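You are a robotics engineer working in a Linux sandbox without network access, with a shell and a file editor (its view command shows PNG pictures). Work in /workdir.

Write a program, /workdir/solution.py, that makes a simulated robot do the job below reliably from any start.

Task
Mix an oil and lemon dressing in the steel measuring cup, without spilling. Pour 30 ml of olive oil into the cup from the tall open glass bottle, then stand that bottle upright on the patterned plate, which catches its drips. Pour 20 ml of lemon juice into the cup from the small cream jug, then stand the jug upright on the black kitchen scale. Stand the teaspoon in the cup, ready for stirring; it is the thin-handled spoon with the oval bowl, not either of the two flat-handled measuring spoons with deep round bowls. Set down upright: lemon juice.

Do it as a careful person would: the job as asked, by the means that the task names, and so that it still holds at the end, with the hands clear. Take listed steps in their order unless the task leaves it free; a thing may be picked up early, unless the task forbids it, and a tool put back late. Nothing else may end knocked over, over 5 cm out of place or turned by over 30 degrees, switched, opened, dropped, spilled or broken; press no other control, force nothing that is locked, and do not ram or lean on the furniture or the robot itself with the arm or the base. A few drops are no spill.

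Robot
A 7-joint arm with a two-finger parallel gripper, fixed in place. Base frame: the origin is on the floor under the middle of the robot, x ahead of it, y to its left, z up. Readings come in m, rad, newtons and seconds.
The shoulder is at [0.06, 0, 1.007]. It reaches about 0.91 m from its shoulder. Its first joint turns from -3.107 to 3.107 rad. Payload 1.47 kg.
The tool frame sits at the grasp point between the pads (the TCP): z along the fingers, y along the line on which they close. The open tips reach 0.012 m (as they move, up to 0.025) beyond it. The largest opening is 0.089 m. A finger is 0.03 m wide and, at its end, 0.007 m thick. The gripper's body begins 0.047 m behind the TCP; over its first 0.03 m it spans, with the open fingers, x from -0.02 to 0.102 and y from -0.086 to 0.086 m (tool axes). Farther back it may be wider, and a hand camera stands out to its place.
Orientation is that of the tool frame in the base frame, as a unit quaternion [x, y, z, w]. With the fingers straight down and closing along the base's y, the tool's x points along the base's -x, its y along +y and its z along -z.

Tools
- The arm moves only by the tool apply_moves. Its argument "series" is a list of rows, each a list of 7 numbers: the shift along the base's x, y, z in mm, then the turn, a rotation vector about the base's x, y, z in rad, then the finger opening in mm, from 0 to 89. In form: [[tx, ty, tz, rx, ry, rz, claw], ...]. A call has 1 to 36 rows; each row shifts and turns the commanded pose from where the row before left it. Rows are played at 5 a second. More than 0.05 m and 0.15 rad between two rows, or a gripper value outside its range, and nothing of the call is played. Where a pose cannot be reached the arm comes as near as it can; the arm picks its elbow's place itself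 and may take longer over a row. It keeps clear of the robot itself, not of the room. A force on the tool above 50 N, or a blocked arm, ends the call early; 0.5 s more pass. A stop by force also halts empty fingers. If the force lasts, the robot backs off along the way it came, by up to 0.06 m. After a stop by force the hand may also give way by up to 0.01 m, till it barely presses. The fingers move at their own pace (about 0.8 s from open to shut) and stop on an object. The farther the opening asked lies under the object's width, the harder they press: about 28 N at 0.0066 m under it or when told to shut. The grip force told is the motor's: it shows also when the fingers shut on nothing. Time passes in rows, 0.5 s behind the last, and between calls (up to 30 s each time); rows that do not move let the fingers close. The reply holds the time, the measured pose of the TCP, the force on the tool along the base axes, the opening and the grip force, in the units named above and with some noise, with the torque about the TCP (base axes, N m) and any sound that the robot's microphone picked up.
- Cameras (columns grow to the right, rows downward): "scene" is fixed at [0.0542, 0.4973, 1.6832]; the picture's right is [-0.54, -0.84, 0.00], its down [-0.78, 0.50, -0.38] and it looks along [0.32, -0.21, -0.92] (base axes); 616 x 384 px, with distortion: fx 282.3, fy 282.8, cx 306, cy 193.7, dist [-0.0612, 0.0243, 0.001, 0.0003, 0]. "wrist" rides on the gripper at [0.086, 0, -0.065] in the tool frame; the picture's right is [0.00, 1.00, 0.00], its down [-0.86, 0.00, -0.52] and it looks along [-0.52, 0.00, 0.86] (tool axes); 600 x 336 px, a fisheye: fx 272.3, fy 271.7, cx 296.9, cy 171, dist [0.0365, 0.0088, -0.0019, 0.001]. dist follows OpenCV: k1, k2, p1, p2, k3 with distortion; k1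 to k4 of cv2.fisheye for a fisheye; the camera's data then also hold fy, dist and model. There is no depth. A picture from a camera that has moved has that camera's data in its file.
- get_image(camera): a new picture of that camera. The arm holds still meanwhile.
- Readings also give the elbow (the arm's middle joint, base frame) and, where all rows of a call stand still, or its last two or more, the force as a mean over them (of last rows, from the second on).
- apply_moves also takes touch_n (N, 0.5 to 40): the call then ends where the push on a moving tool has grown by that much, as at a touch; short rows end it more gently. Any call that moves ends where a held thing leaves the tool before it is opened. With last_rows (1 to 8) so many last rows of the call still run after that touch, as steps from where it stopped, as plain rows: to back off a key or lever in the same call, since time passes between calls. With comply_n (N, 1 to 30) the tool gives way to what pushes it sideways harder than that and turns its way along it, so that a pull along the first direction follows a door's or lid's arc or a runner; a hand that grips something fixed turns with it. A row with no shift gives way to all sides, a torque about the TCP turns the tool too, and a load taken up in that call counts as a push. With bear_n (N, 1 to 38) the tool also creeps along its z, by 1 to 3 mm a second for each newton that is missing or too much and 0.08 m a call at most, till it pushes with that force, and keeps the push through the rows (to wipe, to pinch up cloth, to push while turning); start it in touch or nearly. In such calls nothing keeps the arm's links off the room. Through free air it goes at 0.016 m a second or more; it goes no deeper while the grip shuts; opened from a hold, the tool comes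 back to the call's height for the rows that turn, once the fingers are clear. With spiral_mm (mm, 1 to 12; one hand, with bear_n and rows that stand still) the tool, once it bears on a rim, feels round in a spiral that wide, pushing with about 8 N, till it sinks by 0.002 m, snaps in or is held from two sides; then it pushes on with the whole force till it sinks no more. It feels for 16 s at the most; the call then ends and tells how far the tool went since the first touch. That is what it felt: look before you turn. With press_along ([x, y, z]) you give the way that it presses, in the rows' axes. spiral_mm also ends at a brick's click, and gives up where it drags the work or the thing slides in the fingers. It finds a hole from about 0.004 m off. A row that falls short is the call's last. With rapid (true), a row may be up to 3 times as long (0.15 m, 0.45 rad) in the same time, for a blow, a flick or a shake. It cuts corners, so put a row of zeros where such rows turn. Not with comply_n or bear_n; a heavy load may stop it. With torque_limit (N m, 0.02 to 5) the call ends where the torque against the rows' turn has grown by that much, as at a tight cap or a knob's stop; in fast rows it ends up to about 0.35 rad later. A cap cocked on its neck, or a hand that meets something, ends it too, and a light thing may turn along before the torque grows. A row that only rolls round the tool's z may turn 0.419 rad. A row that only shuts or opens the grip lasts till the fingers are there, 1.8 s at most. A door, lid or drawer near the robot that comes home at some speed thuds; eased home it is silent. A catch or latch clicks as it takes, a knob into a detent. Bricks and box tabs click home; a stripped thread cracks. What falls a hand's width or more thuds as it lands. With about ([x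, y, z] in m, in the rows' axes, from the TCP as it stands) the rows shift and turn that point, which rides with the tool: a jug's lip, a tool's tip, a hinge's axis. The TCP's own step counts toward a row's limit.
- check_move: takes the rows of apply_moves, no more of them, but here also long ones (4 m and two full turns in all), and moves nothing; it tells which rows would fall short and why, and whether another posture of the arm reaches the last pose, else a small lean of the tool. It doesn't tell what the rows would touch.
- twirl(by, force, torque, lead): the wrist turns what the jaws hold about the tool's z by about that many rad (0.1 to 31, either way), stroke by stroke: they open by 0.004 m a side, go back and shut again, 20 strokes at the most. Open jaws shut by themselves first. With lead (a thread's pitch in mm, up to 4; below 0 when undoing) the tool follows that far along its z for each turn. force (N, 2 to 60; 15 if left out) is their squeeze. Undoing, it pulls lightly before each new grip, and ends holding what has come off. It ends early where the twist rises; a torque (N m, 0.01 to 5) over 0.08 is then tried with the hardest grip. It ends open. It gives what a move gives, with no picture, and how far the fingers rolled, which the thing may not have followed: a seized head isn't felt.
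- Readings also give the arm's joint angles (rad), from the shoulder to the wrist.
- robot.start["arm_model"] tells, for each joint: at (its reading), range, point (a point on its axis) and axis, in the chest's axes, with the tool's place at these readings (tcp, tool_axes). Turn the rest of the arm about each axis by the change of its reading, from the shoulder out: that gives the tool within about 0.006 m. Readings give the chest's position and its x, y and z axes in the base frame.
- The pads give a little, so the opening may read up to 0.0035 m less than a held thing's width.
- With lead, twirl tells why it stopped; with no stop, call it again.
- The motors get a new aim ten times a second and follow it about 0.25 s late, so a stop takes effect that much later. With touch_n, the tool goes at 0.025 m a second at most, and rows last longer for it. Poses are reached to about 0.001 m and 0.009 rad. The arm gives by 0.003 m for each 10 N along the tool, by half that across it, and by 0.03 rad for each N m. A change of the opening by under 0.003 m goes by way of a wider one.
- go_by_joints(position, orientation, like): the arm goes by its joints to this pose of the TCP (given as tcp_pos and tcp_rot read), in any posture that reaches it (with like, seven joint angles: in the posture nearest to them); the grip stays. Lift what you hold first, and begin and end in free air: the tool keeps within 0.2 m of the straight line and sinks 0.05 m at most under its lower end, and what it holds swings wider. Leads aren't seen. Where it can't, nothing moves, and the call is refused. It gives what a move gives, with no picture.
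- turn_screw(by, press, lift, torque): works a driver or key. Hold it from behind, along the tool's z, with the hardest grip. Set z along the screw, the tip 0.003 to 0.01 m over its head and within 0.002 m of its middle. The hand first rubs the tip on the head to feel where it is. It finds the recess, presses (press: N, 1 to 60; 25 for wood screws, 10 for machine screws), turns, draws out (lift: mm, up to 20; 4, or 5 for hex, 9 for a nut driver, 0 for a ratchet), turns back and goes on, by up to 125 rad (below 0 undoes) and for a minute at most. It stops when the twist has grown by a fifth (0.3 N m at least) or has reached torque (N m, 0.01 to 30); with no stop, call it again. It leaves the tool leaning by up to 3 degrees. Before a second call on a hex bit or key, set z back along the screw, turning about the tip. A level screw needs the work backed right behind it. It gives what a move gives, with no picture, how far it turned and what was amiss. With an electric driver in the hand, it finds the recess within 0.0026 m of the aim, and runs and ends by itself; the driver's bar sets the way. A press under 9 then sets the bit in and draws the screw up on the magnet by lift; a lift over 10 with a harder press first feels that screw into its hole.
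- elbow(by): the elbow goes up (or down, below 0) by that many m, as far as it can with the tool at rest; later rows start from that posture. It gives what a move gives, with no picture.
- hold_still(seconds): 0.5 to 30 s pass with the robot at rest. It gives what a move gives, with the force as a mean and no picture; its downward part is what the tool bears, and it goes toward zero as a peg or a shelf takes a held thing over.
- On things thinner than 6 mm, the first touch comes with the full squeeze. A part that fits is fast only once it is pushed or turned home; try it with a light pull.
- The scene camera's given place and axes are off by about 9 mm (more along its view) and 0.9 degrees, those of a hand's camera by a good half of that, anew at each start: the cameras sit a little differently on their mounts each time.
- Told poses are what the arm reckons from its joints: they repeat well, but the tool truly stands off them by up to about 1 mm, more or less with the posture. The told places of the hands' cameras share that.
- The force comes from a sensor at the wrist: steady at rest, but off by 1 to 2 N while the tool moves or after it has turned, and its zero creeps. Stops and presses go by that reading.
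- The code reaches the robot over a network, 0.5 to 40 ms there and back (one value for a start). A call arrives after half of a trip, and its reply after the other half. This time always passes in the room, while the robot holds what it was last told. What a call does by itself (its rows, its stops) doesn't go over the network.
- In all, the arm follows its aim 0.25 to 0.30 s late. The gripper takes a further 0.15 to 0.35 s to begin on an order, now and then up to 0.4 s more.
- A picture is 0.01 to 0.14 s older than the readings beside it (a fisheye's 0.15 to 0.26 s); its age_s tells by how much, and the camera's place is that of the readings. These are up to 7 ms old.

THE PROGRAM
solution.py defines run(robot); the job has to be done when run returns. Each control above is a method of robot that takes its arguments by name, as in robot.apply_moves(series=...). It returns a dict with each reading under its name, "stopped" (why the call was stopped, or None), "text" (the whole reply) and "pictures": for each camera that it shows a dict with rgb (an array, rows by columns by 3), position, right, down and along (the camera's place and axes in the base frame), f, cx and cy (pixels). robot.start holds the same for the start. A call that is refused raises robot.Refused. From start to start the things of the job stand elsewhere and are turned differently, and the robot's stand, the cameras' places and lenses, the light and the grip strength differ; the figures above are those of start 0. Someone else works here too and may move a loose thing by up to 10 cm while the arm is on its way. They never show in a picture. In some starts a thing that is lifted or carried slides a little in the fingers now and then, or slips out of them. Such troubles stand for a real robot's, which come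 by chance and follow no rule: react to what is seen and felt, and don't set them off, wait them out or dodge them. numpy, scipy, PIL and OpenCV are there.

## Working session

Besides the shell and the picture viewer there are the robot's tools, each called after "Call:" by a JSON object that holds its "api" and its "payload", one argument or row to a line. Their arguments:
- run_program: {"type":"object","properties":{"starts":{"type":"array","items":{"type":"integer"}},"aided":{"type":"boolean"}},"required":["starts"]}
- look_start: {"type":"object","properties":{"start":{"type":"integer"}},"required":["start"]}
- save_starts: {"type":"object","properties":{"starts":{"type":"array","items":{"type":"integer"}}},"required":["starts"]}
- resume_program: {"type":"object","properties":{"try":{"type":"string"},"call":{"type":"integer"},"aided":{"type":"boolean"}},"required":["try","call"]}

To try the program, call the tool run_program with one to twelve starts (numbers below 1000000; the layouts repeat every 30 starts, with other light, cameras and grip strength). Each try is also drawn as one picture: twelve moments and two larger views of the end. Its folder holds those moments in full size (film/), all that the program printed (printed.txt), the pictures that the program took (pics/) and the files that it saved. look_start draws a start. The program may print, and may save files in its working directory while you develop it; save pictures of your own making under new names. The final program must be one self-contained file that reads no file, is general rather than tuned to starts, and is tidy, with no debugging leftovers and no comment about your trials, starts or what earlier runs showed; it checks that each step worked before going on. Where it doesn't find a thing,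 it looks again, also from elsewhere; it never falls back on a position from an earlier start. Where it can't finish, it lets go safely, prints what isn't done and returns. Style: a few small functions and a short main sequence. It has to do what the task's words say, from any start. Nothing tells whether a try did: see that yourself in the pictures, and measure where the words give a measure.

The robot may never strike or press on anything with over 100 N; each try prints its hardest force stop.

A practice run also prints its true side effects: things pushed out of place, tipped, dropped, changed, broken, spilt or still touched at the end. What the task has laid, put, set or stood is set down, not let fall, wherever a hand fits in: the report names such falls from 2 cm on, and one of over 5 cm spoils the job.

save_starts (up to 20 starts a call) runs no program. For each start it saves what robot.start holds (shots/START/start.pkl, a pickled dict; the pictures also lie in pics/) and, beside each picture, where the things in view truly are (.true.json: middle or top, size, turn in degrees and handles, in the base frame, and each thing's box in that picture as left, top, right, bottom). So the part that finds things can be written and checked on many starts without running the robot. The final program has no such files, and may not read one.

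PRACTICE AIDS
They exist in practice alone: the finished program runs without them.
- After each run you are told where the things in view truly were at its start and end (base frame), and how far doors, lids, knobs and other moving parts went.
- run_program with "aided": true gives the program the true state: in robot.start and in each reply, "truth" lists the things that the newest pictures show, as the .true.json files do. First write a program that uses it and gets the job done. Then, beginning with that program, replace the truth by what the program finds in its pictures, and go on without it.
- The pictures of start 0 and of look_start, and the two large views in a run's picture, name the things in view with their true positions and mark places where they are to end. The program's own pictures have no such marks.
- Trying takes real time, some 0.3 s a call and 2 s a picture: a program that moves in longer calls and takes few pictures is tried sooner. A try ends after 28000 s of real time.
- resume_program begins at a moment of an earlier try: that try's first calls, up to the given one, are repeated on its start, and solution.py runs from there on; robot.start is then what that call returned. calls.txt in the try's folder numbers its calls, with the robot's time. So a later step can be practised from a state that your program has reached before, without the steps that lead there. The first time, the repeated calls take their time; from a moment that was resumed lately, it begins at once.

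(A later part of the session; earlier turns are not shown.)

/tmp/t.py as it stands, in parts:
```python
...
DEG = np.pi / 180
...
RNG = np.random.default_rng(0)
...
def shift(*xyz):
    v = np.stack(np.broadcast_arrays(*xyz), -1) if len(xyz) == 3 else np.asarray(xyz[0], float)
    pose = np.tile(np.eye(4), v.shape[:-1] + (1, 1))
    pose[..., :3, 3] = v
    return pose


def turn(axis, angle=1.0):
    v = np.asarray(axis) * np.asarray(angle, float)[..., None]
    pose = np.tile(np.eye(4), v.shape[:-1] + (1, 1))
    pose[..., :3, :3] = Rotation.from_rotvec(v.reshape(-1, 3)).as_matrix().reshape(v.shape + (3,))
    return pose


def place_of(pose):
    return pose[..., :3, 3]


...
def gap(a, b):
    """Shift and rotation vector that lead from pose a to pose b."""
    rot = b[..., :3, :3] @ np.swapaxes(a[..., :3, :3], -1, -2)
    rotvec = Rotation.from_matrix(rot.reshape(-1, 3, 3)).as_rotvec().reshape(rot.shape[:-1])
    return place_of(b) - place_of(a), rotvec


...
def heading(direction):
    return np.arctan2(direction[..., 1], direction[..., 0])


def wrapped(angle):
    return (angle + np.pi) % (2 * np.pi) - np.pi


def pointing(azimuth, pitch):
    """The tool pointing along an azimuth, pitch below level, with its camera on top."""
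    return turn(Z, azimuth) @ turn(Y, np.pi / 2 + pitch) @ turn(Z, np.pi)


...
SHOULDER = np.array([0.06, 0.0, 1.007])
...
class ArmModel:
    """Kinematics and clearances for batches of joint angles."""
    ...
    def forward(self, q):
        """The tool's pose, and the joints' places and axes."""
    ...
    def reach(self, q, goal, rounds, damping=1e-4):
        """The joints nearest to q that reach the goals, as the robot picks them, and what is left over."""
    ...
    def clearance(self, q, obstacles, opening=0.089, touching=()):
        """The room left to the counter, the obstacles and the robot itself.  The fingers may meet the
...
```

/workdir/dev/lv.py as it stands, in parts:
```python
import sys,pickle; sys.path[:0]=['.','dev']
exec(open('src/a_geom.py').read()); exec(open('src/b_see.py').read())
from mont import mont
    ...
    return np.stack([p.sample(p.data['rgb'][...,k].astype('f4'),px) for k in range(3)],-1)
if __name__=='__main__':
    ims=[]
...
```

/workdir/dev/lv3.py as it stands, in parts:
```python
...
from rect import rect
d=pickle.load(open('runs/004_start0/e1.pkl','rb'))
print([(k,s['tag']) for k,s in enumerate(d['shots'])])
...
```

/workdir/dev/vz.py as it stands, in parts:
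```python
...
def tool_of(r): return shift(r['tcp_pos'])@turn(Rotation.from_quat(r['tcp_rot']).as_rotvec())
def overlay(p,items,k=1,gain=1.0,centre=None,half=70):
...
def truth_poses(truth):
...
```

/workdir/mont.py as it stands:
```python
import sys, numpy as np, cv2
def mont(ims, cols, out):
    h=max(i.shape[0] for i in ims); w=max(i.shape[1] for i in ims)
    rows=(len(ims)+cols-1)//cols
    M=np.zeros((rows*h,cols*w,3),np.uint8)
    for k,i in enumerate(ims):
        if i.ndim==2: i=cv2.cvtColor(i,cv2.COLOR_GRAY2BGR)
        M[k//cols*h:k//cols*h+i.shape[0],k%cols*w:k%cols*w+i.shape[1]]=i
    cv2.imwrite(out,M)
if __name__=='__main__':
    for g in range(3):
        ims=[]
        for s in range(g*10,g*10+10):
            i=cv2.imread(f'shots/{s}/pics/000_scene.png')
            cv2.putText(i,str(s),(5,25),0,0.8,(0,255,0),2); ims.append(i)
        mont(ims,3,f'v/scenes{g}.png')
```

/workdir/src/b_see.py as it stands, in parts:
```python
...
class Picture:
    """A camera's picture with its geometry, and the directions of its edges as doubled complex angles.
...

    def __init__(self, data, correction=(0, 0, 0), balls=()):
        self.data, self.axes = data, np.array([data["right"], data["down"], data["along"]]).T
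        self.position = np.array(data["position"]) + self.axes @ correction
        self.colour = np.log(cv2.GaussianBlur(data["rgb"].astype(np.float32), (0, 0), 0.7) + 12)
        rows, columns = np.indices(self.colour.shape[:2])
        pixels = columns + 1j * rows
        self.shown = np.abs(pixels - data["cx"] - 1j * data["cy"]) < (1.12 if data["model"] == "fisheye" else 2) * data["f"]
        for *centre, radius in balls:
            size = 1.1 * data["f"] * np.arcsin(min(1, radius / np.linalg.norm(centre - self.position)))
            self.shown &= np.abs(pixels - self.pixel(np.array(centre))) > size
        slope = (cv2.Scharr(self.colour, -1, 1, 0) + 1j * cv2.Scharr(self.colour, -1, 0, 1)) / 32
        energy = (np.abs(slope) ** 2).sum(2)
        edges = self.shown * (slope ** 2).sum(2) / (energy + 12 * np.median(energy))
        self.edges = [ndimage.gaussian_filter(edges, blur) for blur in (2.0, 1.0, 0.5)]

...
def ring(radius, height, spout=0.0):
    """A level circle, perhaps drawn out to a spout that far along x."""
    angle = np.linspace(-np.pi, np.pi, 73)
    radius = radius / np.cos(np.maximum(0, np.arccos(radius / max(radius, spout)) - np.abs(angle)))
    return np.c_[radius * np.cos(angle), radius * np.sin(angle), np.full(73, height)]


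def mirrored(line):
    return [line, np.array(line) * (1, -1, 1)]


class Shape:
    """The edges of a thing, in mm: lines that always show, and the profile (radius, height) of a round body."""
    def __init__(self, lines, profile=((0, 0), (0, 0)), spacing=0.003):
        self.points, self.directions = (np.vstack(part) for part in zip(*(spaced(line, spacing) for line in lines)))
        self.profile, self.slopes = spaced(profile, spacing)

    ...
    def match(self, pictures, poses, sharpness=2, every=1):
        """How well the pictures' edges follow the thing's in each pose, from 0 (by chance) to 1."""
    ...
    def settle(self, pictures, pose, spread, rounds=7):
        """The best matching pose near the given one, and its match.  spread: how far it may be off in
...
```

```bash
cd /workdir; cat > dev/cal3.py <<'E'
exec(open('dev/vz.py').read())
def model(v):
    return Shape(mirrored([(15,v[0],-26),(15,v[0],-5)])+mirrored([(15,v[1],-3),(15,v[1],v[2]),(15,46,v[2])])+mirrored([(13,44.5,v[3]),(v[4],44.5,v[3]),(v[4],44.5,-20)]),spacing=0.001)
v=np.array([52.8,51.8,12,11.6,-13.5]); D=[]
for S in range(40):
    if S==28: continue
    st=pickle.load(open(f'shots/{S}/start.pkl','rb')); p=Picture(st['pictures']['wrist']); T=tool_of(st)
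    T=shift(p.position)@np.block([[p.axes,np.zeros((3,1))],[0,0,0,1]])@np.linalg.inv(shift(0.0864,0,-0.0642)@turn(Y,-np.arctan2(0.517,0.856))@turn(Z,np.pi/2))
    D.append([S,p,T,None,st['gripper_width']])
for it in range(2):
    sh=model(v); off=[]
    for d in D:
        S,p,T=d[:3]
        P=T@shift(RNG.normal(0,0.005,(3000,3))); m=sh.match([p],P,0,3); d[3],m=sh.settle([p],P[m.argmax()],[0.002]*3+[0.008]*3,8)
        e=np.linalg.inv(T)@d[3]; off.append(np.r_[place_of(e)*1000,gap(np.eye(4),e)[1]/DEG,m]); 
        if it: print(S,off[-1],(place_of(d[3])-place_of(T))@p.axes*1000,d[4])
    off=np.array(off); print(off.mean(0),off.std(0))
    r=optimize.minimize(lambda v:-np.mean([model(v).match([d[1]],d[3][None])[0] for d in D[::3]]),v,method='Nelder-Mead',options=dict(maxfev=150,initial_simplex=v+np.r_[np.zeros((1,5)),np.eye(5)*0.5])); v=r.x; print(v,r.fun)
E
OMP_NUM_THREADS=1 python3 dev/cal3.py
```

```text
[ 1.0141 -0.5856 -2.0207 -0.0201  0.0448  0.1286  0.9088] [4.2347 3.0502 5.3486 0.4057 0.3335 0.3615 0.0615]
[ 52.8536  51.9441  12.1389  11.7892 -13.8745] -0.9020756654775818
0 [-0.4401 -1.4708  0.1438 -0.3917 -0.189  -0.0431  0.9535] [-1.4708  0.3022  0.3507] 0.0888
1 [ 6.5151  3.762  -6.9787 -0.1488 -0.3936 -0.4594  0.9151] [ 3.7615 -1.9688 -9.3407] 0.0888
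2 [ 8.0567 -0.5591 -6.2831  0.0138 -0.1313  0.2939  0.9134] [-0.5587 -3.6484 -9.5444] 0.0889
3 [-2.6676 -4.9347 -0.6565  0.4582 -0.2714  0.1988  0.9359] [-4.9347  2.6227  0.8172] 0.0887
4 [ 5.5645 -2.4612 -9.8051  0.635  -0.0785  0.1178  0.9295] [ -2.462    0.306  -11.2696] 0.0888
5 [ 2.3752  2.0236 -1.4214 -0.359   0.0257 -0.0663  0.9519] [ 2.0237 -1.2981 -2.4446] 0.0889
6 [ 3.241   0.6753 -6.7532 -0.5756 -0.1991  0.1738  0.9506] [ 0.675   0.7172 -7.4563] 0.0889
7 [-2.4594 -0.9206  3.6719 -0.5851 -0.7659 -0.2309  0.9173] [-0.9206  0.2068  4.4143] 0.0888
8 [ 0.6631 -4.1162 -3.1182  0.3731  0.0018  0.2632  0.9265] [-4.116   1.0445 -3.0117] 0.089
9 [ 3.9805  2.3643 -5.6891 -0.1349 -0.0135 -0.1494  0.943 ] [ 2.3647 -0.4655 -6.9275] 0.0889
10 [-4.8754  7.5966 -1.6364 -0.1167 -1.0296 -0.8789  0.9021] [7.5968 5.0195 1.1194] 0.0888
11 [-3.7123  4.2302 10.5284 -0.0812  0.9649  0.1874  0.9137] [ 4.231  -2.2664 10.9325] 0.0888
12 [ 5.7135 -1.4315  1.2916 -0.7881  0.7763 -0.3224  0.9183] [-1.4313 -5.5584 -1.8481] 0.0888
13 [-1.1637 -3.4377 -5.59    0.125  -0.1168  0.2705  0.91  ] [-3.4376  3.8863 -4.1834] 0.0889
14 [  5.1266   1.7098 -11.0165   0.0339   0.0725   0.0107   0.9314] [  1.7118   1.307  -12.0794] 0.0888
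15 [ 4.4595 -1.3459  0.2262  0.0433  0.1831  0.5518  0.9068] [-1.3454 -3.9339 -2.1117] 0.0889
16 [ 2.5232 -3.5392 -1.0837  0.35    0.4672 -0.2178  0.9357] [-3.5394 -1.5999 -2.2322] 0.0887
17 [ 4.0695 -0.8186 -9.6571 -0.091  -0.0524 -0.3779  0.9352] [ -0.8177   1.5093 -10.3713] 0.0888
18 [0.5284 2.1121 1.105  0.1786 0.1235 0.3885 0.9059] [ 2.112  -1.0235  0.6727] 0.0888
19 [ 5.5237 -0.7777 -0.0841 -0.419   0.1575 -0.0601  0.9327] [-0.7781 -4.6852 -2.928 ] 0.0889
20 [ 1.2146  0.7756 -7.5794 -0.4981 -0.4406 -0.2487  0.9494] [ 0.7761  2.8786 -7.1154] 0.0888
21 [  6.8556   1.4489 -11.7338   0.4784  -0.1197  -0.2245   0.9289] [  1.4491   0.1981 -13.5901] 0.0887
22 [-7.0025 -2.8004  1.3046  0.257  -0.1488  0.1042  0.9368] [-2.8001  5.3199  4.7372] 0.0887
23 [-7.377  -7.5412  9.1096  0.6329  0.0869  0.1506  0.8725] [-7.5412  1.6044 11.6107] 0.0888
24 [ 2.8907 -1.4577 -6.6209 -0.5832 -0.5291  0.5201  0.9286] [-1.4573  0.9485 -7.1613] 0.0888
25 [ 8.595   2.0388 -3.2446  0.4173 -0.4293  0.4228  0.8945] [ 2.0384 -5.6795 -7.2205] 0.0887
26 [-5.906  -5.7962  6.7312 -0.2764 -0.247  -0.3268  0.9276] [-5.7956  1.576   8.8153] 0.0889
27 [-4.1715  2.7827  0.6746 -0.2793  0.1449  0.4208  0.9448] [2.7827 3.222  2.734 ] 0.0889
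29 [-1.7869  3.4456 -6.5484 -0.2058  0.5657  0.729   0.9469] [ 3.445   4.9152 -4.6813] 0.0887
30 [ 3.043   0.311   5.8445 -0.2428 -0.0346  0.0884  0.9024] [ 0.3111 -5.6265  3.4297] 0.0887
31 [-0.7802 -2.4657 -5.4263  0.0816 -0.3637  0.2195  0.9438] [-2.4654  3.4737 -4.2423] 0.0888
32 [  8.4211  -0.7726 -11.3841  -0.1079   0.7852  -0.4991   0.9351] [ -0.7714  -1.323  -14.0981] 0.0887
33 [-2.295  -1.5205  0.1311 -0.0256 -0.4999  0.2353  0.9056] [-1.5207  1.8967  1.2989] 0.0887
34 [-2.1674 -0.7919  4.0897 -0.2469 -0.3352 -0.095   0.8989] [-0.7917 -0.259   4.6211] 0.0888
35 [ 2.0147 -3.3394 -6.6813  0.8452 -0.0907  0.3805  0.9003] [-3.3391  1.7296 -6.7612] 0.0888
36 [-4.0503  2.8802 -1.328   0.3804  0.2616  0.3035  0.8871] [2.88   4.1529 0.957 ] 0.0888
37 [ 2.2941  0.8309 -3.6739  0.1982  0.1234 -0.3482  0.9478] [ 0.8309 -0.0643 -4.3306] 0.0888
38 [-1.9646 -1.4892  0.8728 -0.1804 -0.0494  0.5595  0.946 ] [-1.4892  1.2306  1.7629] 0.0888
39 [ 3.7092 -4.7948  3.2349 -0.135   0.5674  0.4825  0.9275] [-4.7941 -4.8471  0.8515] 0.0888
[ 1.1425 -0.5024 -2.1804 -0.0249 -0.0313  0.0647  0.9244] [4.3216 3.0363 5.4772 0.3743 0.4056 0.3467 0.0198]
[ 52.8642  52.0104  12.1215  11.8405 -13.8981] -0.9316117249670989
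```

```bash
cd /workdir; python3 - <<'E'
s=open('src/b_see.py').read()
s=s.replace('''    def __init__(self, data, correction=(0, 0, 0), balls=()):
        self.data, self.axes = data, np.array([data["right"], data["down"], data["along"]]).T
        self.position = np.array(data["position"]) + self.axes @ correction
''','''    def __init__(self, data, correction=np.eye(4), balls=()):
        self.data, self.told = data, shift(data["position"])
        self.told[:3, :3] = np.transpose([data["right"], data["down"], data["along"]])
        self.axes, self.position = (self.told @ correction)[:3, :3], place_of(self.told @ correction)
''')
s+='''

FINGERS = Shape(mirrored([(15, 52.9, -26), (15, 52.9, -5)]) + mirrored([(15, 52, -3), (15, 52, 12.1), (15, 46, 12.1)])
                + mirrored([(13, 44.5, 11.8), (-13.9, 44.5, 11.8), (-13.9, 44.5, -20)]), spacing=0.001)


def mounting(pictures, tool):
    """How the wrist camera stands off its told pose, by where the open fingers appear in its pictures."""
    picture = pictures[0]
    picture.edges = [np.mean(layers, 0) for layers in zip(*(each.edges for each in pictures))]
    poses = tool @ shift(RNG.normal(0, 0.006, (5000, 3)))
    seen, _ = FINGERS.settle([picture], poses[FINGERS.match([picture], poses, 0, 3).argmax()], [0.002] * 3 + [0.006] * 3, 8)
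    return np.linalg.inv(picture.told) @ tool @ np.linalg.inv(seen) @ picture.told
'''
open('src/b_see.py','w').write(s)
E
cat > src/b_things.py <<'E'


def oval(x, length, width, height):
    angle = np.linspace(-2.9, 2.9, 40)
    return np.c_[x + length / 2 * np.cos(angle), width / 2 * np.sin(angle), np.full(40, height)]


SHAPES = dict(
    bottle=Shape([ring(15, 245), ring(12, 268)], [(26, 0), (29.5, 1), (31, 4), (31, 165), (27, 181), (15, 200), (12, 212), (12, 240)]),
    cup=Shape([ring(41.5, 64.5, 47.5), [(-43, 0, 61), (-60, 0, 61), (-67, 0, 54), (-67, 0, 30)]], [(25, 0), (27.5, 1), (41, 60)]),
    jug=Shape([ring(30, 97, 38), ring(27, 97, 35)] + mirrored([(-32, 6, 84), (-55, 6, 86), (-72, 6, 74), (-77, 6, 55)]),
              [(27, 0), (32, 8), (36, 20), (37.5, 35), (35, 52), (29, 72), (28, 82), (30, 95)]),
    plate=Shape([ring(115, 20), ring(70, 10)], spacing=0.006),
    scale=Shape(mirrored([(-123, 0, 18), (-123, 72, 18), (-113, 82, 18), (77, 82, 18), (87, 72, 18), (87, 0, 18)])
                + [[(-111, -30, 18), (-111, 32, 18), (-86, 32, 18), (-86, -30, 18), (-111, -30, 18)]], spacing=0.006),
    spoon=Shape([oval(49, 44, 28, 7)] + mirrored([(27, 2, 8), (5, 2, 13), (-60, 4.5, 3), (-67, 1, 2)]), spacing=0.002),
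    salt=Shape([ring(44, 46), ring(40, 46)], [(36, 0), (40, 2), (44, 44)]),
    bowl=Shape([ring(125, 92)], [(50, 0), (90, 25), (115, 60), (124, 88)], spacing=0.006))
E
cat > dev/ov.py <<'E'
exec(open('dev/vz.py').read())
def load(path):
    d=pickle.load(open(path,'rb')); st=d['start']; p=Picture(st['pictures']['wrist'])
    T=p.told@np.linalg.inv(shift(0.0864,0,-0.0642)@turn(Y,-np.arctan2(0.517,0.856))@turn(Z,np.pi/2))
    return d,mounting([p],T),truth_poses(st['truth'])
H=dict(bottle=0.13,cup=0.03,jug=0.05,plate=0,scale=0,spoon=0,salt=0.02,bowl=0.04)
if __name__=='__main__':
  ims=[]
  d,C,W=load('runs/004_start0/e1.pkl'); print(C)
  for s in d['shots']: W={**truth_poses(s['truth']),**W}
  W['bowl']=W['scale']@shift(-0.203,-0.47,0)
  for k,n,half in ((3,'jug',90),(5,'jug',90),(6,'jug',90),(7,'cup',90),(9,'cup',90),(10,'spoon',90),(11,'scale',150),(12,'plate',150),(14,'bottle',150),(1,'salt',45),(0,'bowl',90),(0,'bottle',90)):
    if n not in W: continue
    p=Picture(d['shots'][k],C); ims.append(overlay(p,[(SHAPES[n],W[n],(0,255,0))],450/2/half,1.2,place_of(W[n])+Z*H[n],half))
  d,C,W=load('runs/006_start0/e2.pkl'); print([(k,s['tag']) for k,s in enumerate(d['shots'])])
  for s in d['shots']:
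    n=[n for n in ('bot','jug','spoon') if n in s['tag']]
    if n and s['cam']=='wrist':
        n=n[0].replace('bot','bottle'); half=150 if n=='bottle' else 112; p=Picture(s,C); ims.append(overlay(p,[(SHAPES[n],W[n],(0,255,0))],450/2/half,1.2,place_of(W[n])+Z*H[n],half))
  mont(ims,4,'v/a.png')
E
OMP_NUM_THREADS=1 python3 dev/ov.py
```

```text
[[ 1.      0.0036 -0.0059  0.0019]
 [-0.0036  1.      0.0019 -0.0005]
 [ 0.0059 -0.0019  1.     -0.0002]
 [ 0.      0.      0.      1.    ]]
[(0, 'roll0'), (1, 'roll90'), (2, 'g60'), (3, 'g60'), (4, 'g30'), (5, 'g30'), (6, 'g0'), (7, 'g0'), (8, 'g89'), (9, 'g89'), (10, 'roll180'), (11, 'roll270'), (12, 'bot100'), (13, 'bot60'), (14, 'jug120'), (15, 'spoon-37')]
```

View /workdir/v/a.png

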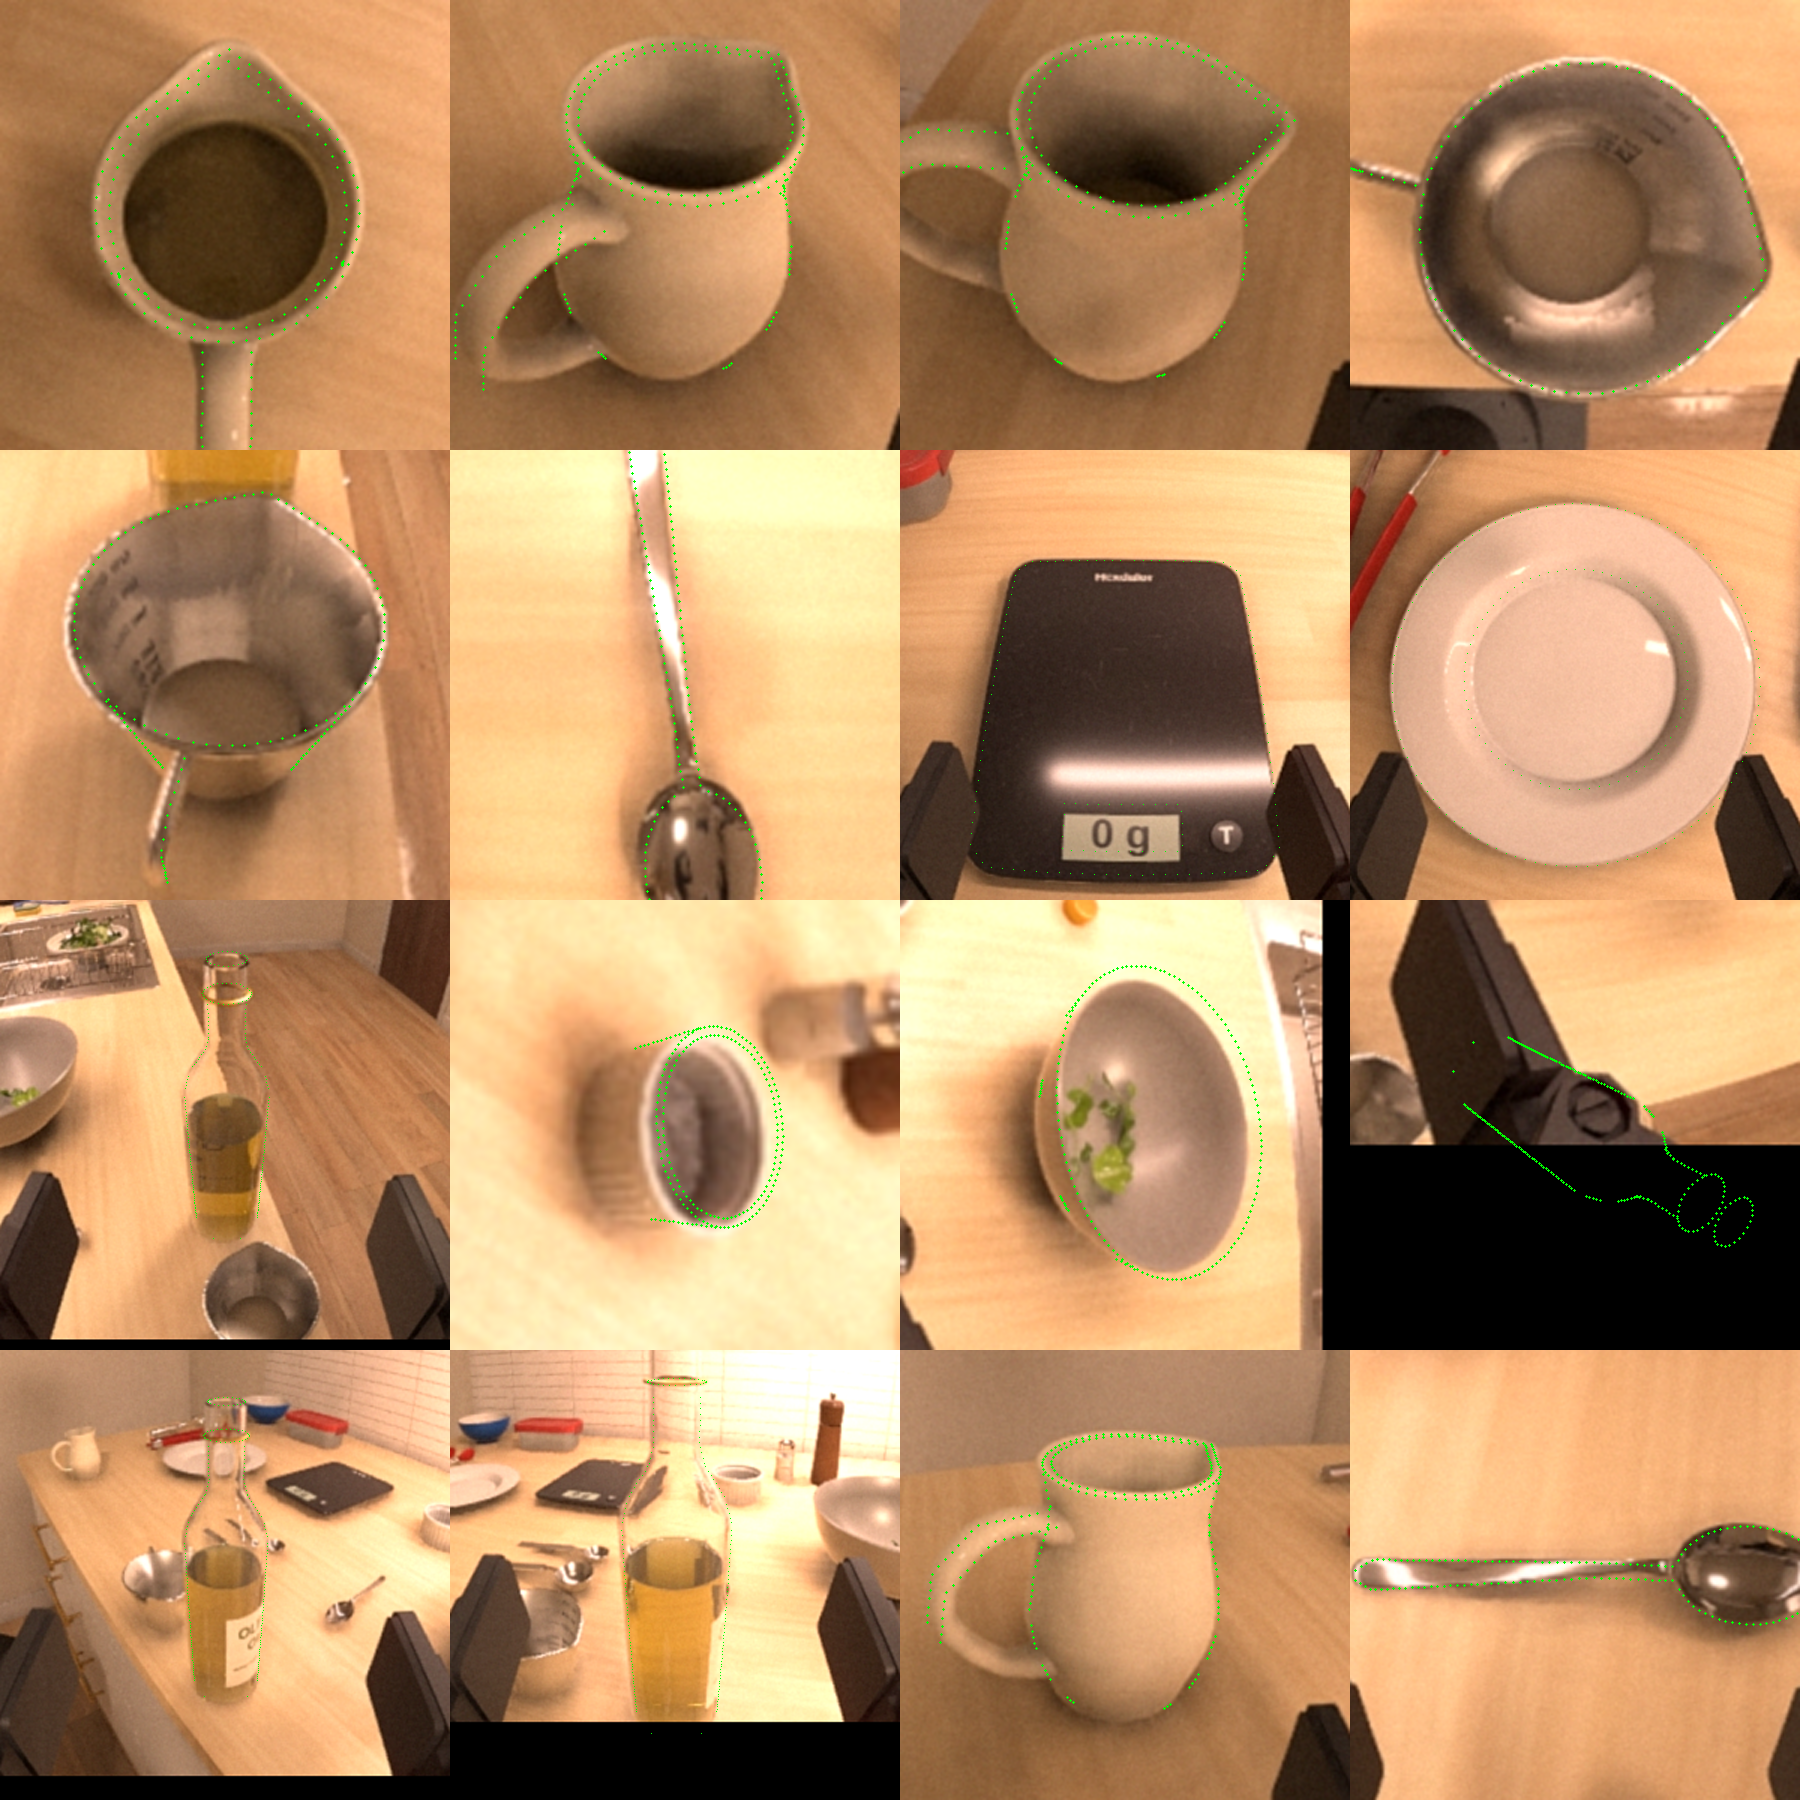

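```bash
cd /workdir
cat > dev/sv.py <<'E'
exec(open('dev/vz.py').read())
st=pickle.load(open('shots/1/start.pkl','rb')); m=ArmModel(st)
CAMERA=shift(0.0864,0,-0.0642)@turn(Y,-np.arctan2(0.517,0.856))@turn(Z,np.pi/2)
print(m.low,m.high)
for r,h,e in ((0.4,0.5,75),(0.45,0.5,78),(0.5,0.48,82),(0.35,0.5,72),(0.55,0.45,85)):
    cam=shift(0.06+r,0,0.9+h); T=pointing(0,(e-31.1)*DEG); T[:3,3]=place_of(cam)-T[:3,:3]@place_of(CAMERA)
    q,err=m.reach(np.array([[0,-0.5,0,1.2,0,1.0,0]]),T[None],50)
    Q=np.tile(q,(7,1)); Q[:,0]=np.array([-90,-75,-40,0,40,75,90])*DEG
    print(r,h,e,q,err,place_of(T),m.clearance(Q,[(0,0,2,1.17)]))
for S in range(30):
    if S==28: continue
    st=pickle.load(open(f'shots/{S}/start.pkl','rb')); print(S,st['tcp_pos'],st['joint angles'],st['chest position'],st['pictures']['scene']['position'], m.clearance(np.array([st['joint angles']]),[(0,0,2,1.17)]))
E
OMP_NUM_THREADS=1 python3 dev/sv.py
```

```text
[-3.0543 -2.0246 -3.0543 -0.0524 -3.0543 -1.6581 -3.0543] [3.0543 2.0595 3.0543 3.1591 3.0543 3.1067 3.0543]
0.4 0.5 75 [[ 0.     -0.7475  0.0003  2.0928  0.      0.9916  0.    ]] [0.] [ 0.4463 -0.      1.2932] [-0.1548 -0.1548 -0.1548 -0.1548 -0.1548 -0.1548 -0.1548]
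0.45 0.5 78 [[-0.     -0.5739  0.0003  1.9543  0.      1.0089  0.    ]] [0.] [ 0.4908 -0.      1.2941] [-0.1449 -0.1449 -0.1449 -0.1449 -0.1449 -0.1449 -0.1449]
0.5 0.48 82 [[-0.     -0.4149  0.0003  1.8501 -0.      1.0239  0.    ]] [0.] [ 0.5334 -0.      1.2757] [-0.1379 -0.1379 -0.1379 -0.1379 -0.1379 -0.1379 -0.1379]
0.35 0.5 72 [[ 0.     -0.9198  0.0003  2.2059  0.      0.9985  0.    ]] [0.] [ 0.402  -0.      1.2927] [-0.1667 -0.1667 -0.1667 -0.1667 -0.1667 -0.1667 -0.1667]
0.55 0.45 85 [[-0.     -0.2643  0.0003  1.7736 -0.      1.0022  0.0001]] [0.] [ 0.578  -0.      1.2472] [-0.1333 -0.1333 -0.1333 -0.1333 -0.1333 -0.1333 -0.1333]
0 [0.3782, 0.0216, 1.2139] [1.393, -0.698, -0.693, 1.679, -0.468, 1.991, -2.515] [-0.0001, 0.0, 1.007] [0.0542 0.4973 1.6832] [-0.1518]
1 [0.2676, -0.1753, 1.2943] [-0.616, -0.374, -0.049, 1.405, -0.021, 2.112, 2.468] [-0.0001, -0.0001, 1.0069] [0.2201 0.4922 1.6849] [-0.1365]
2 [0.2325, 0.2202, 1.304] [0.892, -0.325, 0.009, 1.328, 0.003, 2.138, -2.241] [-0.0, 0.0, 1.007] [0.4058 0.4943 1.6851] [-0.1349]
3 [0.3131, 0.2352, 1.2883] [0.744, -0.161, 0.003, 1.237, 0.002, 2.065, -2.393] [0.0001, 0.0001, 1.0071] [ 0.393  -0.4927  1.5271] [-0.1313]
4 [0.1105, 0.3008, 1.2782] [1.386, -0.319, 0.012, 1.424, 0.003, 2.037, -1.744] [0.0001, -0.0001, 1.007] [0.0558 0.6461 1.6843] [-0.1347]
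5 [0.2986, 0.2533, 1.2867] [0.806, -0.159, 0.007, 1.243, 0.0, 2.058, -2.328] [0.0001, 0.0001, 1.007] [0.0483 0.6456 1.6831] [-0.1312]
6 [0.384, -0.0763, 1.2025] [-1.637, -0.721, 0.747, 1.688, 0.511, 1.977, 2.33] [0.0001, -0.0001, 1.0071] [0.4046 0.4929 1.5255] [-0.1532]
7 [0.3282, -0.2141, 1.2421] [-0.597, -0.283, -0.054, 1.518, -0.017, 1.904, 2.484] [-0.0, -0.0002, 1.0071] [ 0.0513 -0.6444  1.6836] [-0.1337]
8 [0.25, 0.302, 1.2223] [0.998, -0.276, 0.009, 1.576, 0.002, 1.84, -2.136] [0.0, -0.0001, 1.007] [0.0559 0.647  1.524 ] [-0.1336]
9 [0.3917, -0.0172, 1.2013] [1.803, -1.025, -0.7, 1.641, -0.773, 2.236, -2.29] [0.0001, 0.0001, 1.0071] [0.223  0.4977 1.6828] [-0.1748]
10 [0.4034, -0.1355, 1.2464] [-0.719, -0.199, 0.274, 1.415, 0.058, 1.915, 2.71] [0.0002, 0.0, 1.0071] [0.2239 0.6432 1.6849] [-0.1319]
11 [0.2077, 0.2436, 1.3013] [1.025, -0.316, -0.002, 1.332, 0.003, 2.128, -2.119] [-0.0, -0.0001, 1.007] [0.0532 0.646  1.6833] [-0.1347]
12 [0.3615, 0.0904, 1.1995] [1.377, -0.632, -0.616, 1.763, -0.368, 1.895, -2.407] [-0.0001, -0.0, 1.007] [ 0.405  -0.4923  1.5261] [-0.148]
13 [0.3011, 0.2223, 1.2997] [0.742, -0.187, 0.002, 1.22, 0.0, 2.108, -2.396] [-0.0, -0.0001, 1.0069] [0.3994 0.4925 1.5247] [-0.1317]
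14 [0.3569, 0.0679, 1.2709] [1.295, -0.482, -0.606, 1.449, -0.307, 2.079, -2.55] [-0.0, -0.0, 1.0071] [0.0564 0.4961 1.5247] [-0.1406]
15 [0.3752, -0.1134, 1.2055] [-1.785, -0.73, 0.756, 1.669, 0.525, 1.993, 2.201] [0.0001, 0.0001, 1.0071] [ 0.0565 -0.6402  1.53  ] [-0.1537]
16 [0.2927, -0.1292, 1.3028] [-0.681, -0.372, 0.099, 1.368, 0.044, 2.142, 2.581] [-0.0001, -0.0, 1.007] [0.0526 0.6397 1.5279] [-0.1364]
17 [-0.0527, -0.3165, 1.25] [-1.908, -0.288, -0.003, 1.496, -0.002, 1.934, 1.227] [-0.0001, -0.0, 1.007] [ 0.0491 -0.6456  1.6831] [-0.1339]
18 [0.3881, 0.2524, 1.229] [0.709, -0.07, -0.049, 1.347, -0.003, 1.862, -2.482] [0.0001, -0.0002, 1.007] [ 0.4049 -0.6425  1.6858] [-0.1303]
19 [0.3114, 0.0746, 1.2971] [1.218, -0.494, -0.466, 1.398, -0.264, 2.176, -2.491] [-0.0001, -0.0001, 1.0068] [ 0.3948 -0.6426  1.686 ] [-0.1412]
20 [0.2774, 0.161, 1.2931] [0.939, -0.391, -0.173, 1.415, -0.077, 2.112, -2.403] [0.0, 0.0001, 1.007] [0.0567 0.4962 1.5248] [-0.1371]
21 [0.3035, 0.2477, 1.2483] [0.763, -0.253, 0.024, 1.47, 0.005, 1.927, -2.354] [-0.0, 0.0001, 1.0069] [ 0.3985 -0.6411  1.686 ] [-0.133]
22 [0.314, 0.2703, 1.2262] [0.806, -0.222, 0.009, 1.515, 0.002, 1.848, -2.327] [-0.0002, -0.0002, 1.0069] [0.0511 0.6424 1.5248] [-0.1323]
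23 [0.3159, -0.0523, 1.2076] [-1.389, -0.819, 0.524, 1.827, 0.419, 2.025, 2.32] [-0.0001, 0.0002, 1.0071] [0.0612 0.5005 1.6818] [-0.1595]
24 [0.3163, -0.0477, 1.2522] [-1.604, -0.794, 0.553, 1.607, 0.48, 2.192, 2.241] [-0.0001, -0.0001, 1.0069] [0.2232 0.4969 1.683 ] [-0.1579]
25 [0.1121, -0.3573, 1.2409] [-1.031, -0.239, -0.304, 1.468, -0.075, 1.902, 1.791] [-0.0001, -0.0001, 1.0069] [0.3969 0.4922 1.6854] [-0.1327]
26 [0.3465, 0.1137, 1.2432] [1.389, -0.531, -0.574, 1.587, -0.307, 1.991, -2.391] [0.0001, 0.0001, 1.0071] [ 0.2283 -0.6447  1.5269] [-0.1429]
27 [0.384, 0.0751, 1.2297] [1.724, -0.7, -0.763, 1.56, -0.527, 2.063, -2.316] [-0.0, -0.0003, 1.007] [ 0.4045 -0.4921  1.526 ] [-0.1519]
29 [0.397, 0.2378, 1.1754] [0.653, -0.162, -0.035, 1.614, -0.005, 1.684, -2.524] [-0.0, 0.0001, 1.0068] [ 0.4021 -0.4898  1.6876] [-0.1313]
```

```bash
cd /workdir; cat > dev/sv.py <<'E'
exec(open('dev/vz.py').read())
st=pickle.load(open('shots/1/start.pkl','rb')); m=ArmModel(st)
UNK=[(0.06+0.52*np.cos(a),0.52*np.sin(a),0.3,1.17) for a in np.arange(-100,101,20)*DEG]
Q=np.tile([0,-0.57,0,1.95,0,1.0,0],(7,1)); Q[:,0]=np.array([-90,-75,-40,0,40,75,90])*DEG; print(m.clearance(Q,UNK))
Q=np.tile([0,-0.42,0,1.8,0,1.05,0],(7,1)); Q[:,0]=np.array([-90,-75,-40,0,40,75,90])*DEG; print(m.clearance(Q,UNK),m.forward(Q[3:4])[0])
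for z in (0.925,0.996):
  for lean in (0,10,15,20,25,30,40,50,55,60):
    rs=np.arange(0.55,0.95,0.005); T=shift(0.06+rs,0,z)@pointing(0,(90-lean)*DEG)
    q,err=m.reach(np.tile([0,0.3,0,1.3,0,1.0,0],(len(rs),1)),T,100,1e-3); k=np.where(err<5e-4)[0].max(); k2=np.where((err<5e-4)&(q[:,3]<2.35))[0].max(); print(z,lean,'%.3f'%rs[k],q[k],'%.3f'%rs[k2])
for S in range(30):
    if S==28: continue
    W=truth_poses(json.load(open(f'shots/{S}/pics/000_scene.true.json'))); 
    if 'spoon' in W:
        g=place_of(W['spoon']@shift(-0.042,0,0))-SHOULDER; j=place_of(W['jug'])-SHOULDER
        print(S,'spoon %.3f rel %.0f'%(np.hypot(*g[:2]),wrapped(heading(W['spoon'][:3,0])-heading(g))/DEG),'jug %.2f rel %.0f'%(np.hypot(*j[:2]),wrapped(heading(W['jug'][:3,0])-heading(j))/DEG))
E
OMP_NUM_THREADS=1 python3 dev/sv.py
```

```text
[ 0.0327  0.0131 -0.0068  0.0805  0.0765  0.0445  0.0109]
[0.0541 0.0471 0.0308 0.0854 0.102  0.0658 0.021 ] [[[ 0.7574 -0.0002  0.653   0.5288]
  [-0.0002 -1.     -0.0001 -0.0002]
  [ 0.653  -0.0001 -0.7574  1.2996]
  [ 0.      0.      0.      1.    ]]]
0.925 0 0.700 [ 0.0001  1.0244  0.0002  0.6043 -0.      1.5128  0.    ] 0.700
0.925 10 0.745 [ 0.0001  1.0369  0.0002  0.6306 -0.      1.2995  0.    ] 0.745
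0.925 15 0.770 [ 0.0001  1.1075  0.0002  0.5347 -0.0001  1.2375  0.    ] 0.770
0.925 20 0.790 [ 0.0001  1.1027  0.0002  0.5802 -0.0001  1.1095  0.    ] 0.790
0.925 25 0.810 [ 0.0001  1.1253  0.0002  0.5802 -0.0001  0.9997  0.    ] 0.810
0.925 30 0.830 [ 0.0001  1.182   0.0002  0.5218 -0.0001  0.9141  0.    ] 0.830
0.925 40 0.860 [ 0.0001  1.1978  0.0002  0.5942 -0.0001  0.6513  0.    ] 0.860
0.925 50 0.885 [ 0.0001  1.2917  0.0002  0.535  -0.0001  0.4422  0.    ] 0.885
0.925 55 0.895 [ 0.0001  1.3971  0.0002  0.4007 -0.0003  0.3838  0.0001] 0.895
0.925 60 0.900 [ 0.0001  1.4103  0.0002  0.4382 -0.0002  0.2459  0.0001] 0.900
0.996 0 0.680 [ 0.0001  0.9854  0.0002  0.4659 -0.      1.6903  0.0001] 0.680
0.996 10 0.725 [ 0.0001  0.939   0.0002  0.6002 -0.      1.4278  0.    ] 0.725
0.996 15 0.750 [ 0.0001  0.9855  0.0002  0.5494 -0.0001  1.3448  0.    ] 0.750
0.996 20 0.775 [ 0.0001  1.0873  0.0003  0.4017 -0.0001  1.3033  0.    ] 0.775
0.996 25 0.795 [ 0.0001  1.0425  0.0002  0.5258 -0.0001  1.1368  0.    ] 0.795
0.996 30 0.815 [ 0.0001  1.0576  0.0002  0.5445 -0.0001  1.0158  0.    ] 0.815
0.996 40 0.850 [ 0.0001  1.0946  0.0002  0.5799 -0.0001  0.769   0.    ] 0.850
0.996 50 0.880 [ 0.0001  1.2113  0.0002  0.4806 -0.0001  0.577   0.    ] 0.880
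0.996 55 0.890 [ 0.0001  1.2286  0.0002  0.5091 -0.0001  0.4439  0.    ] 0.890
0.996 60 0.895 [ 0.0001  1.2024  0.0001  0.6191 -0.0001  0.2729  0.    ] 0.895Traceback (most recent call last):
  File "/workdir/dev/sv.py", line 12, in <module>
    W=truth_poses(json.load(open(f'shots/{S}/pics/000_scene.true.json')));
  File "<string>", line 19, in truth_poses
TypeError: string indices must be integers, not 'str'
```

```bash
cd /workdir; cat >> dev/vz.py <<'E'
def layout(S):
    W={}
    for c in ('scene','wrist'):
        t=json.load(open(f'shots/{S}/pics/000_{c}.true.json')); W.update(truth_poses(t if isinstance(t,list) else t['things']))
    return W
E
cat > dev/sv.py <<'E'
exec(open('dev/vz.py').read())
for S in list(range(30))+list(range(30,34)):
    if S==28: continue
    W=layout(S)
    if 'spoon' in W:
        g=place_of(W['spoon']@shift(-0.042,0,0))-SHOULDER; j=place_of(W['jug'])-SHOULDER
        print(S,'spoon %.3f rel %4.0f'%(np.hypot(*g[:2]),wrapped(heading(W['spoon'][:3,0])-heading(g))/DEG),'jug %.2f rel %4.0f'%(np.hypot(*j[:2]),wrapped(heading(W['jug'][:3,0])-heading(j))/DEG),'scale %.3f'%np.hypot(*(place_of(W['scale'])-SHOULDER)[:2]), 'cup-bottle %.2f cup-jug %.2f'%(np.linalg.norm(place_of(W['cup'])-place_of(W['bottle'])),np.linalg.norm(place_of(W['cup'])-place_of(W['jug']))), list(W))
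E
OMP_NUM_THREADS=1 python3 dev/sv.py
```

```text
0 spoon 0.617 rel -153 jug 0.55 rel  -26 scale 0.782 cup-bottle 0.12 cup-jug 0.49 ['bottle', 'cup', 'jug', 'plate', 'scale', 'spoon', 'big']
1 spoon 0.505 rel   42 jug 0.27 rel  -25 scale 0.691 cup-bottle 0.15 cup-jug 0.24 ['bottle', 'cup', 'jug', 'plate', 'scale', 'spoon', 'big']
2 spoon 0.645 rel  -77 jug 0.38 rel -148 scale 0.772 cup-bottle 0.29 cup-jug 0.35 ['bottle', 'cup', 'jug', 'plate', 'scale', 'spoon']
3 spoon 0.506 rel  -52 jug 0.61 rel   -6 scale 0.841 cup-bottle 0.23 cup-jug 0.35 ['bottle', 'cup', 'jug', 'plate', 'scale', 'spoon', 'big']
4 spoon 0.683 rel -126 jug 0.41 rel   57 scale 0.773 cup-bottle 0.15 cup-jug 0.30 ['bottle', 'cup', 'jug', 'plate', 'scale', 'spoon']
5 spoon 0.765 rel -177 jug 0.39 rel   44 scale 0.839 cup-bottle 0.26 cup-jug 0.27 ['bottle', 'cup', 'jug', 'plate', 'scale', 'spoon', 'big', 'small']
6 spoon 0.625 rel -131 jug 0.43 rel   11 scale 0.818 cup-bottle 0.20 cup-jug 0.31 ['bottle', 'cup', 'jug', 'plate', 'scale', 'spoon', 'big', 'small']
7 spoon 0.665 rel  -95 jug 0.40 rel   49 scale 0.841 cup-bottle 0.24 cup-jug 0.40 ['bottle', 'cup', 'jug', 'plate', 'scale', 'spoon', 'big']
8 spoon 0.502 rel   21 jug 0.48 rel  -71 scale 0.840 cup-bottle 0.36 cup-jug 0.37 ['bottle', 'cup', 'jug', 'plate', 'scale', 'spoon', 'big', 'small']
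9 spoon 0.522 rel  105 jug 0.43 rel   83 scale 0.841 cup-bottle 0.21 cup-jug 0.44 ['bottle', 'cup', 'jug', 'plate', 'scale', 'spoon']
10 spoon 0.736 rel   47 jug 0.40 rel  -86 scale 0.831 cup-bottle 0.31 cup-jug 0.31 ['bottle', 'cup', 'jug', 'plate', 'scale', 'spoon', 'big', 'small']
11 spoon 0.621 rel   52 jug 0.57 rel -125 scale 0.787 cup-bottle 0.18 cup-jug 0.56 ['bottle', 'cup', 'jug', 'plate', 'scale', 'spoon']
12 spoon 0.687 rel -116 jug 0.37 rel   16 scale 0.821 cup-bottle 0.18 cup-jug 0.24 ['bottle', 'cup', 'jug', 'plate', 'scale', 'spoon', 'big']
13 spoon 0.625 rel  -81 jug 0.53 rel -154 scale 0.818 cup-bottle 0.23 cup-jug 0.61 ['bottle', 'cup', 'jug', 'plate', 'scale', 'spoon']
14 spoon 0.563 rel  -23 jug 0.43 rel  -16 scale 0.768 cup-bottle 0.31 cup-jug 0.19 ['bottle', 'cup', 'jug', 'plate', 'scale', 'spoon', 'big']
15 spoon 0.693 rel   23 jug 0.39 rel  171 scale 0.818 cup-bottle 0.14 cup-jug 0.54 ['bottle', 'cup', 'jug', 'plate', 'scale', 'spoon', 'big', 'small']
16 spoon 0.708 rel  132 jug 0.35 rel  -82 scale 0.839 cup-bottle 0.29 cup-jug 0.23 ['bottle', 'cup', 'jug', 'plate', 'scale', 'spoon']
17 spoon 0.591 rel   12 jug 0.38 rel  140 scale 0.790 cup-bottle 0.24 cup-jug 0.35 ['bottle', 'cup', 'jug', 'plate', 'scale', 'spoon']
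18 spoon 0.569 rel -179 jug 0.46 rel -126 scale 0.878 cup-bottle 0.25 cup-jug 0.28 ['bottle', 'cup', 'jug', 'plate', 'scale', 'spoon']
19 spoon 0.432 rel  -55 jug 0.46 rel -106 scale 0.885 cup-bottle 0.42 cup-jug 0.14 ['bottle', 'cup', 'jug', 'plate', 'scale', 'spoon']
20 spoon 0.515 rel   50 jug 0.48 rel   77 scale 0.849 cup-bottle 0.27 cup-jug 0.29 ['bottle', 'cup', 'jug', 'plate', 'scale', 'spoon']
21 spoon 0.645 rel   -7 jug 0.45 rel  108 scale 0.824 cup-bottle 0.13 cup-jug 0.35 ['bottle', 'cup', 'jug', 'plate', 'scale', 'spoon']
22 spoon 0.684 rel -163 jug 0.49 rel -124 scale 0.766 cup-bottle 0.27 cup-jug 0.35 ['bottle', 'cup', 'jug', 'plate', 'scale', 'spoon', 'big', 'small']
23 spoon 0.565 rel   26 jug 0.43 rel  109 scale 0.775 cup-bottle 0.19 cup-jug 0.51 ['bottle', 'cup', 'jug', 'plate', 'scale', 'spoon']
24 spoon 0.598 rel  -63 jug 0.45 rel  -55 scale 0.839 cup-bottle 0.29 cup-jug 0.30 ['bottle', 'cup', 'jug', 'plate', 'scale', 'spoon']
25 spoon 0.534 rel   31 jug 0.41 rel   82 scale 0.704 cup-bottle 0.15 cup-jug 0.44 ['bottle', 'cup', 'jug', 'plate', 'scale', 'spoon', 'big', 'small']
26 spoon 0.690 rel  174 jug 0.44 rel  106 scale 0.733 cup-bottle 0.26 cup-jug 0.55 ['bottle', 'cup', 'jug', 'plate', 'scale', 'spoon', 'big', 'small']
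27 spoon 0.671 rel  -86 jug 0.40 rel -166 scale 0.713 cup-bottle 0.17 cup-jug 0.43 ['bottle', 'cup', 'jug', 'plate', 'scale', 'spoon', 'big', 'small']
29 spoon 0.583 rel -123 jug 0.35 rel   72 scale 0.836 cup-bottle 0.30 cup-jug 0.38 ['bottle', 'cup', 'jug', 'plate', 'scale', 'spoon', 'salt', 'big', 'small']
30 spoon 0.617 rel -153 jug 0.55 rel  -26 scale 0.782 cup-bottle 0.12 cup-jug 0.49 ['bottle', 'cup', 'jug', 'plate', 'scale', 'spoon']
31 spoon 0.505 rel   42 jug 0.27 rel  -32 scale 0.691 cup-bottle 0.15 cup-jug 0.24 ['bottle', 'cup', 'jug', 'plate', 'scale', 'spoon', 'big', 'small']
32 spoon 0.645 rel  -77 jug 0.38 rel -148 scale 0.772 cup-bottle 0.29 cup-jug 0.35 ['bottle', 'cup', 'jug', 'plate', 'scale', 'spoon', 'big', 'small']
33 spoon 0.506 rel  -52 jug 0.61 rel   -6 scale 0.841 cup-bottle 0.23 cup-jug 0.35 ['bottle', 'cup', 'jug', 'plate', 'scale', 'spoon']
```

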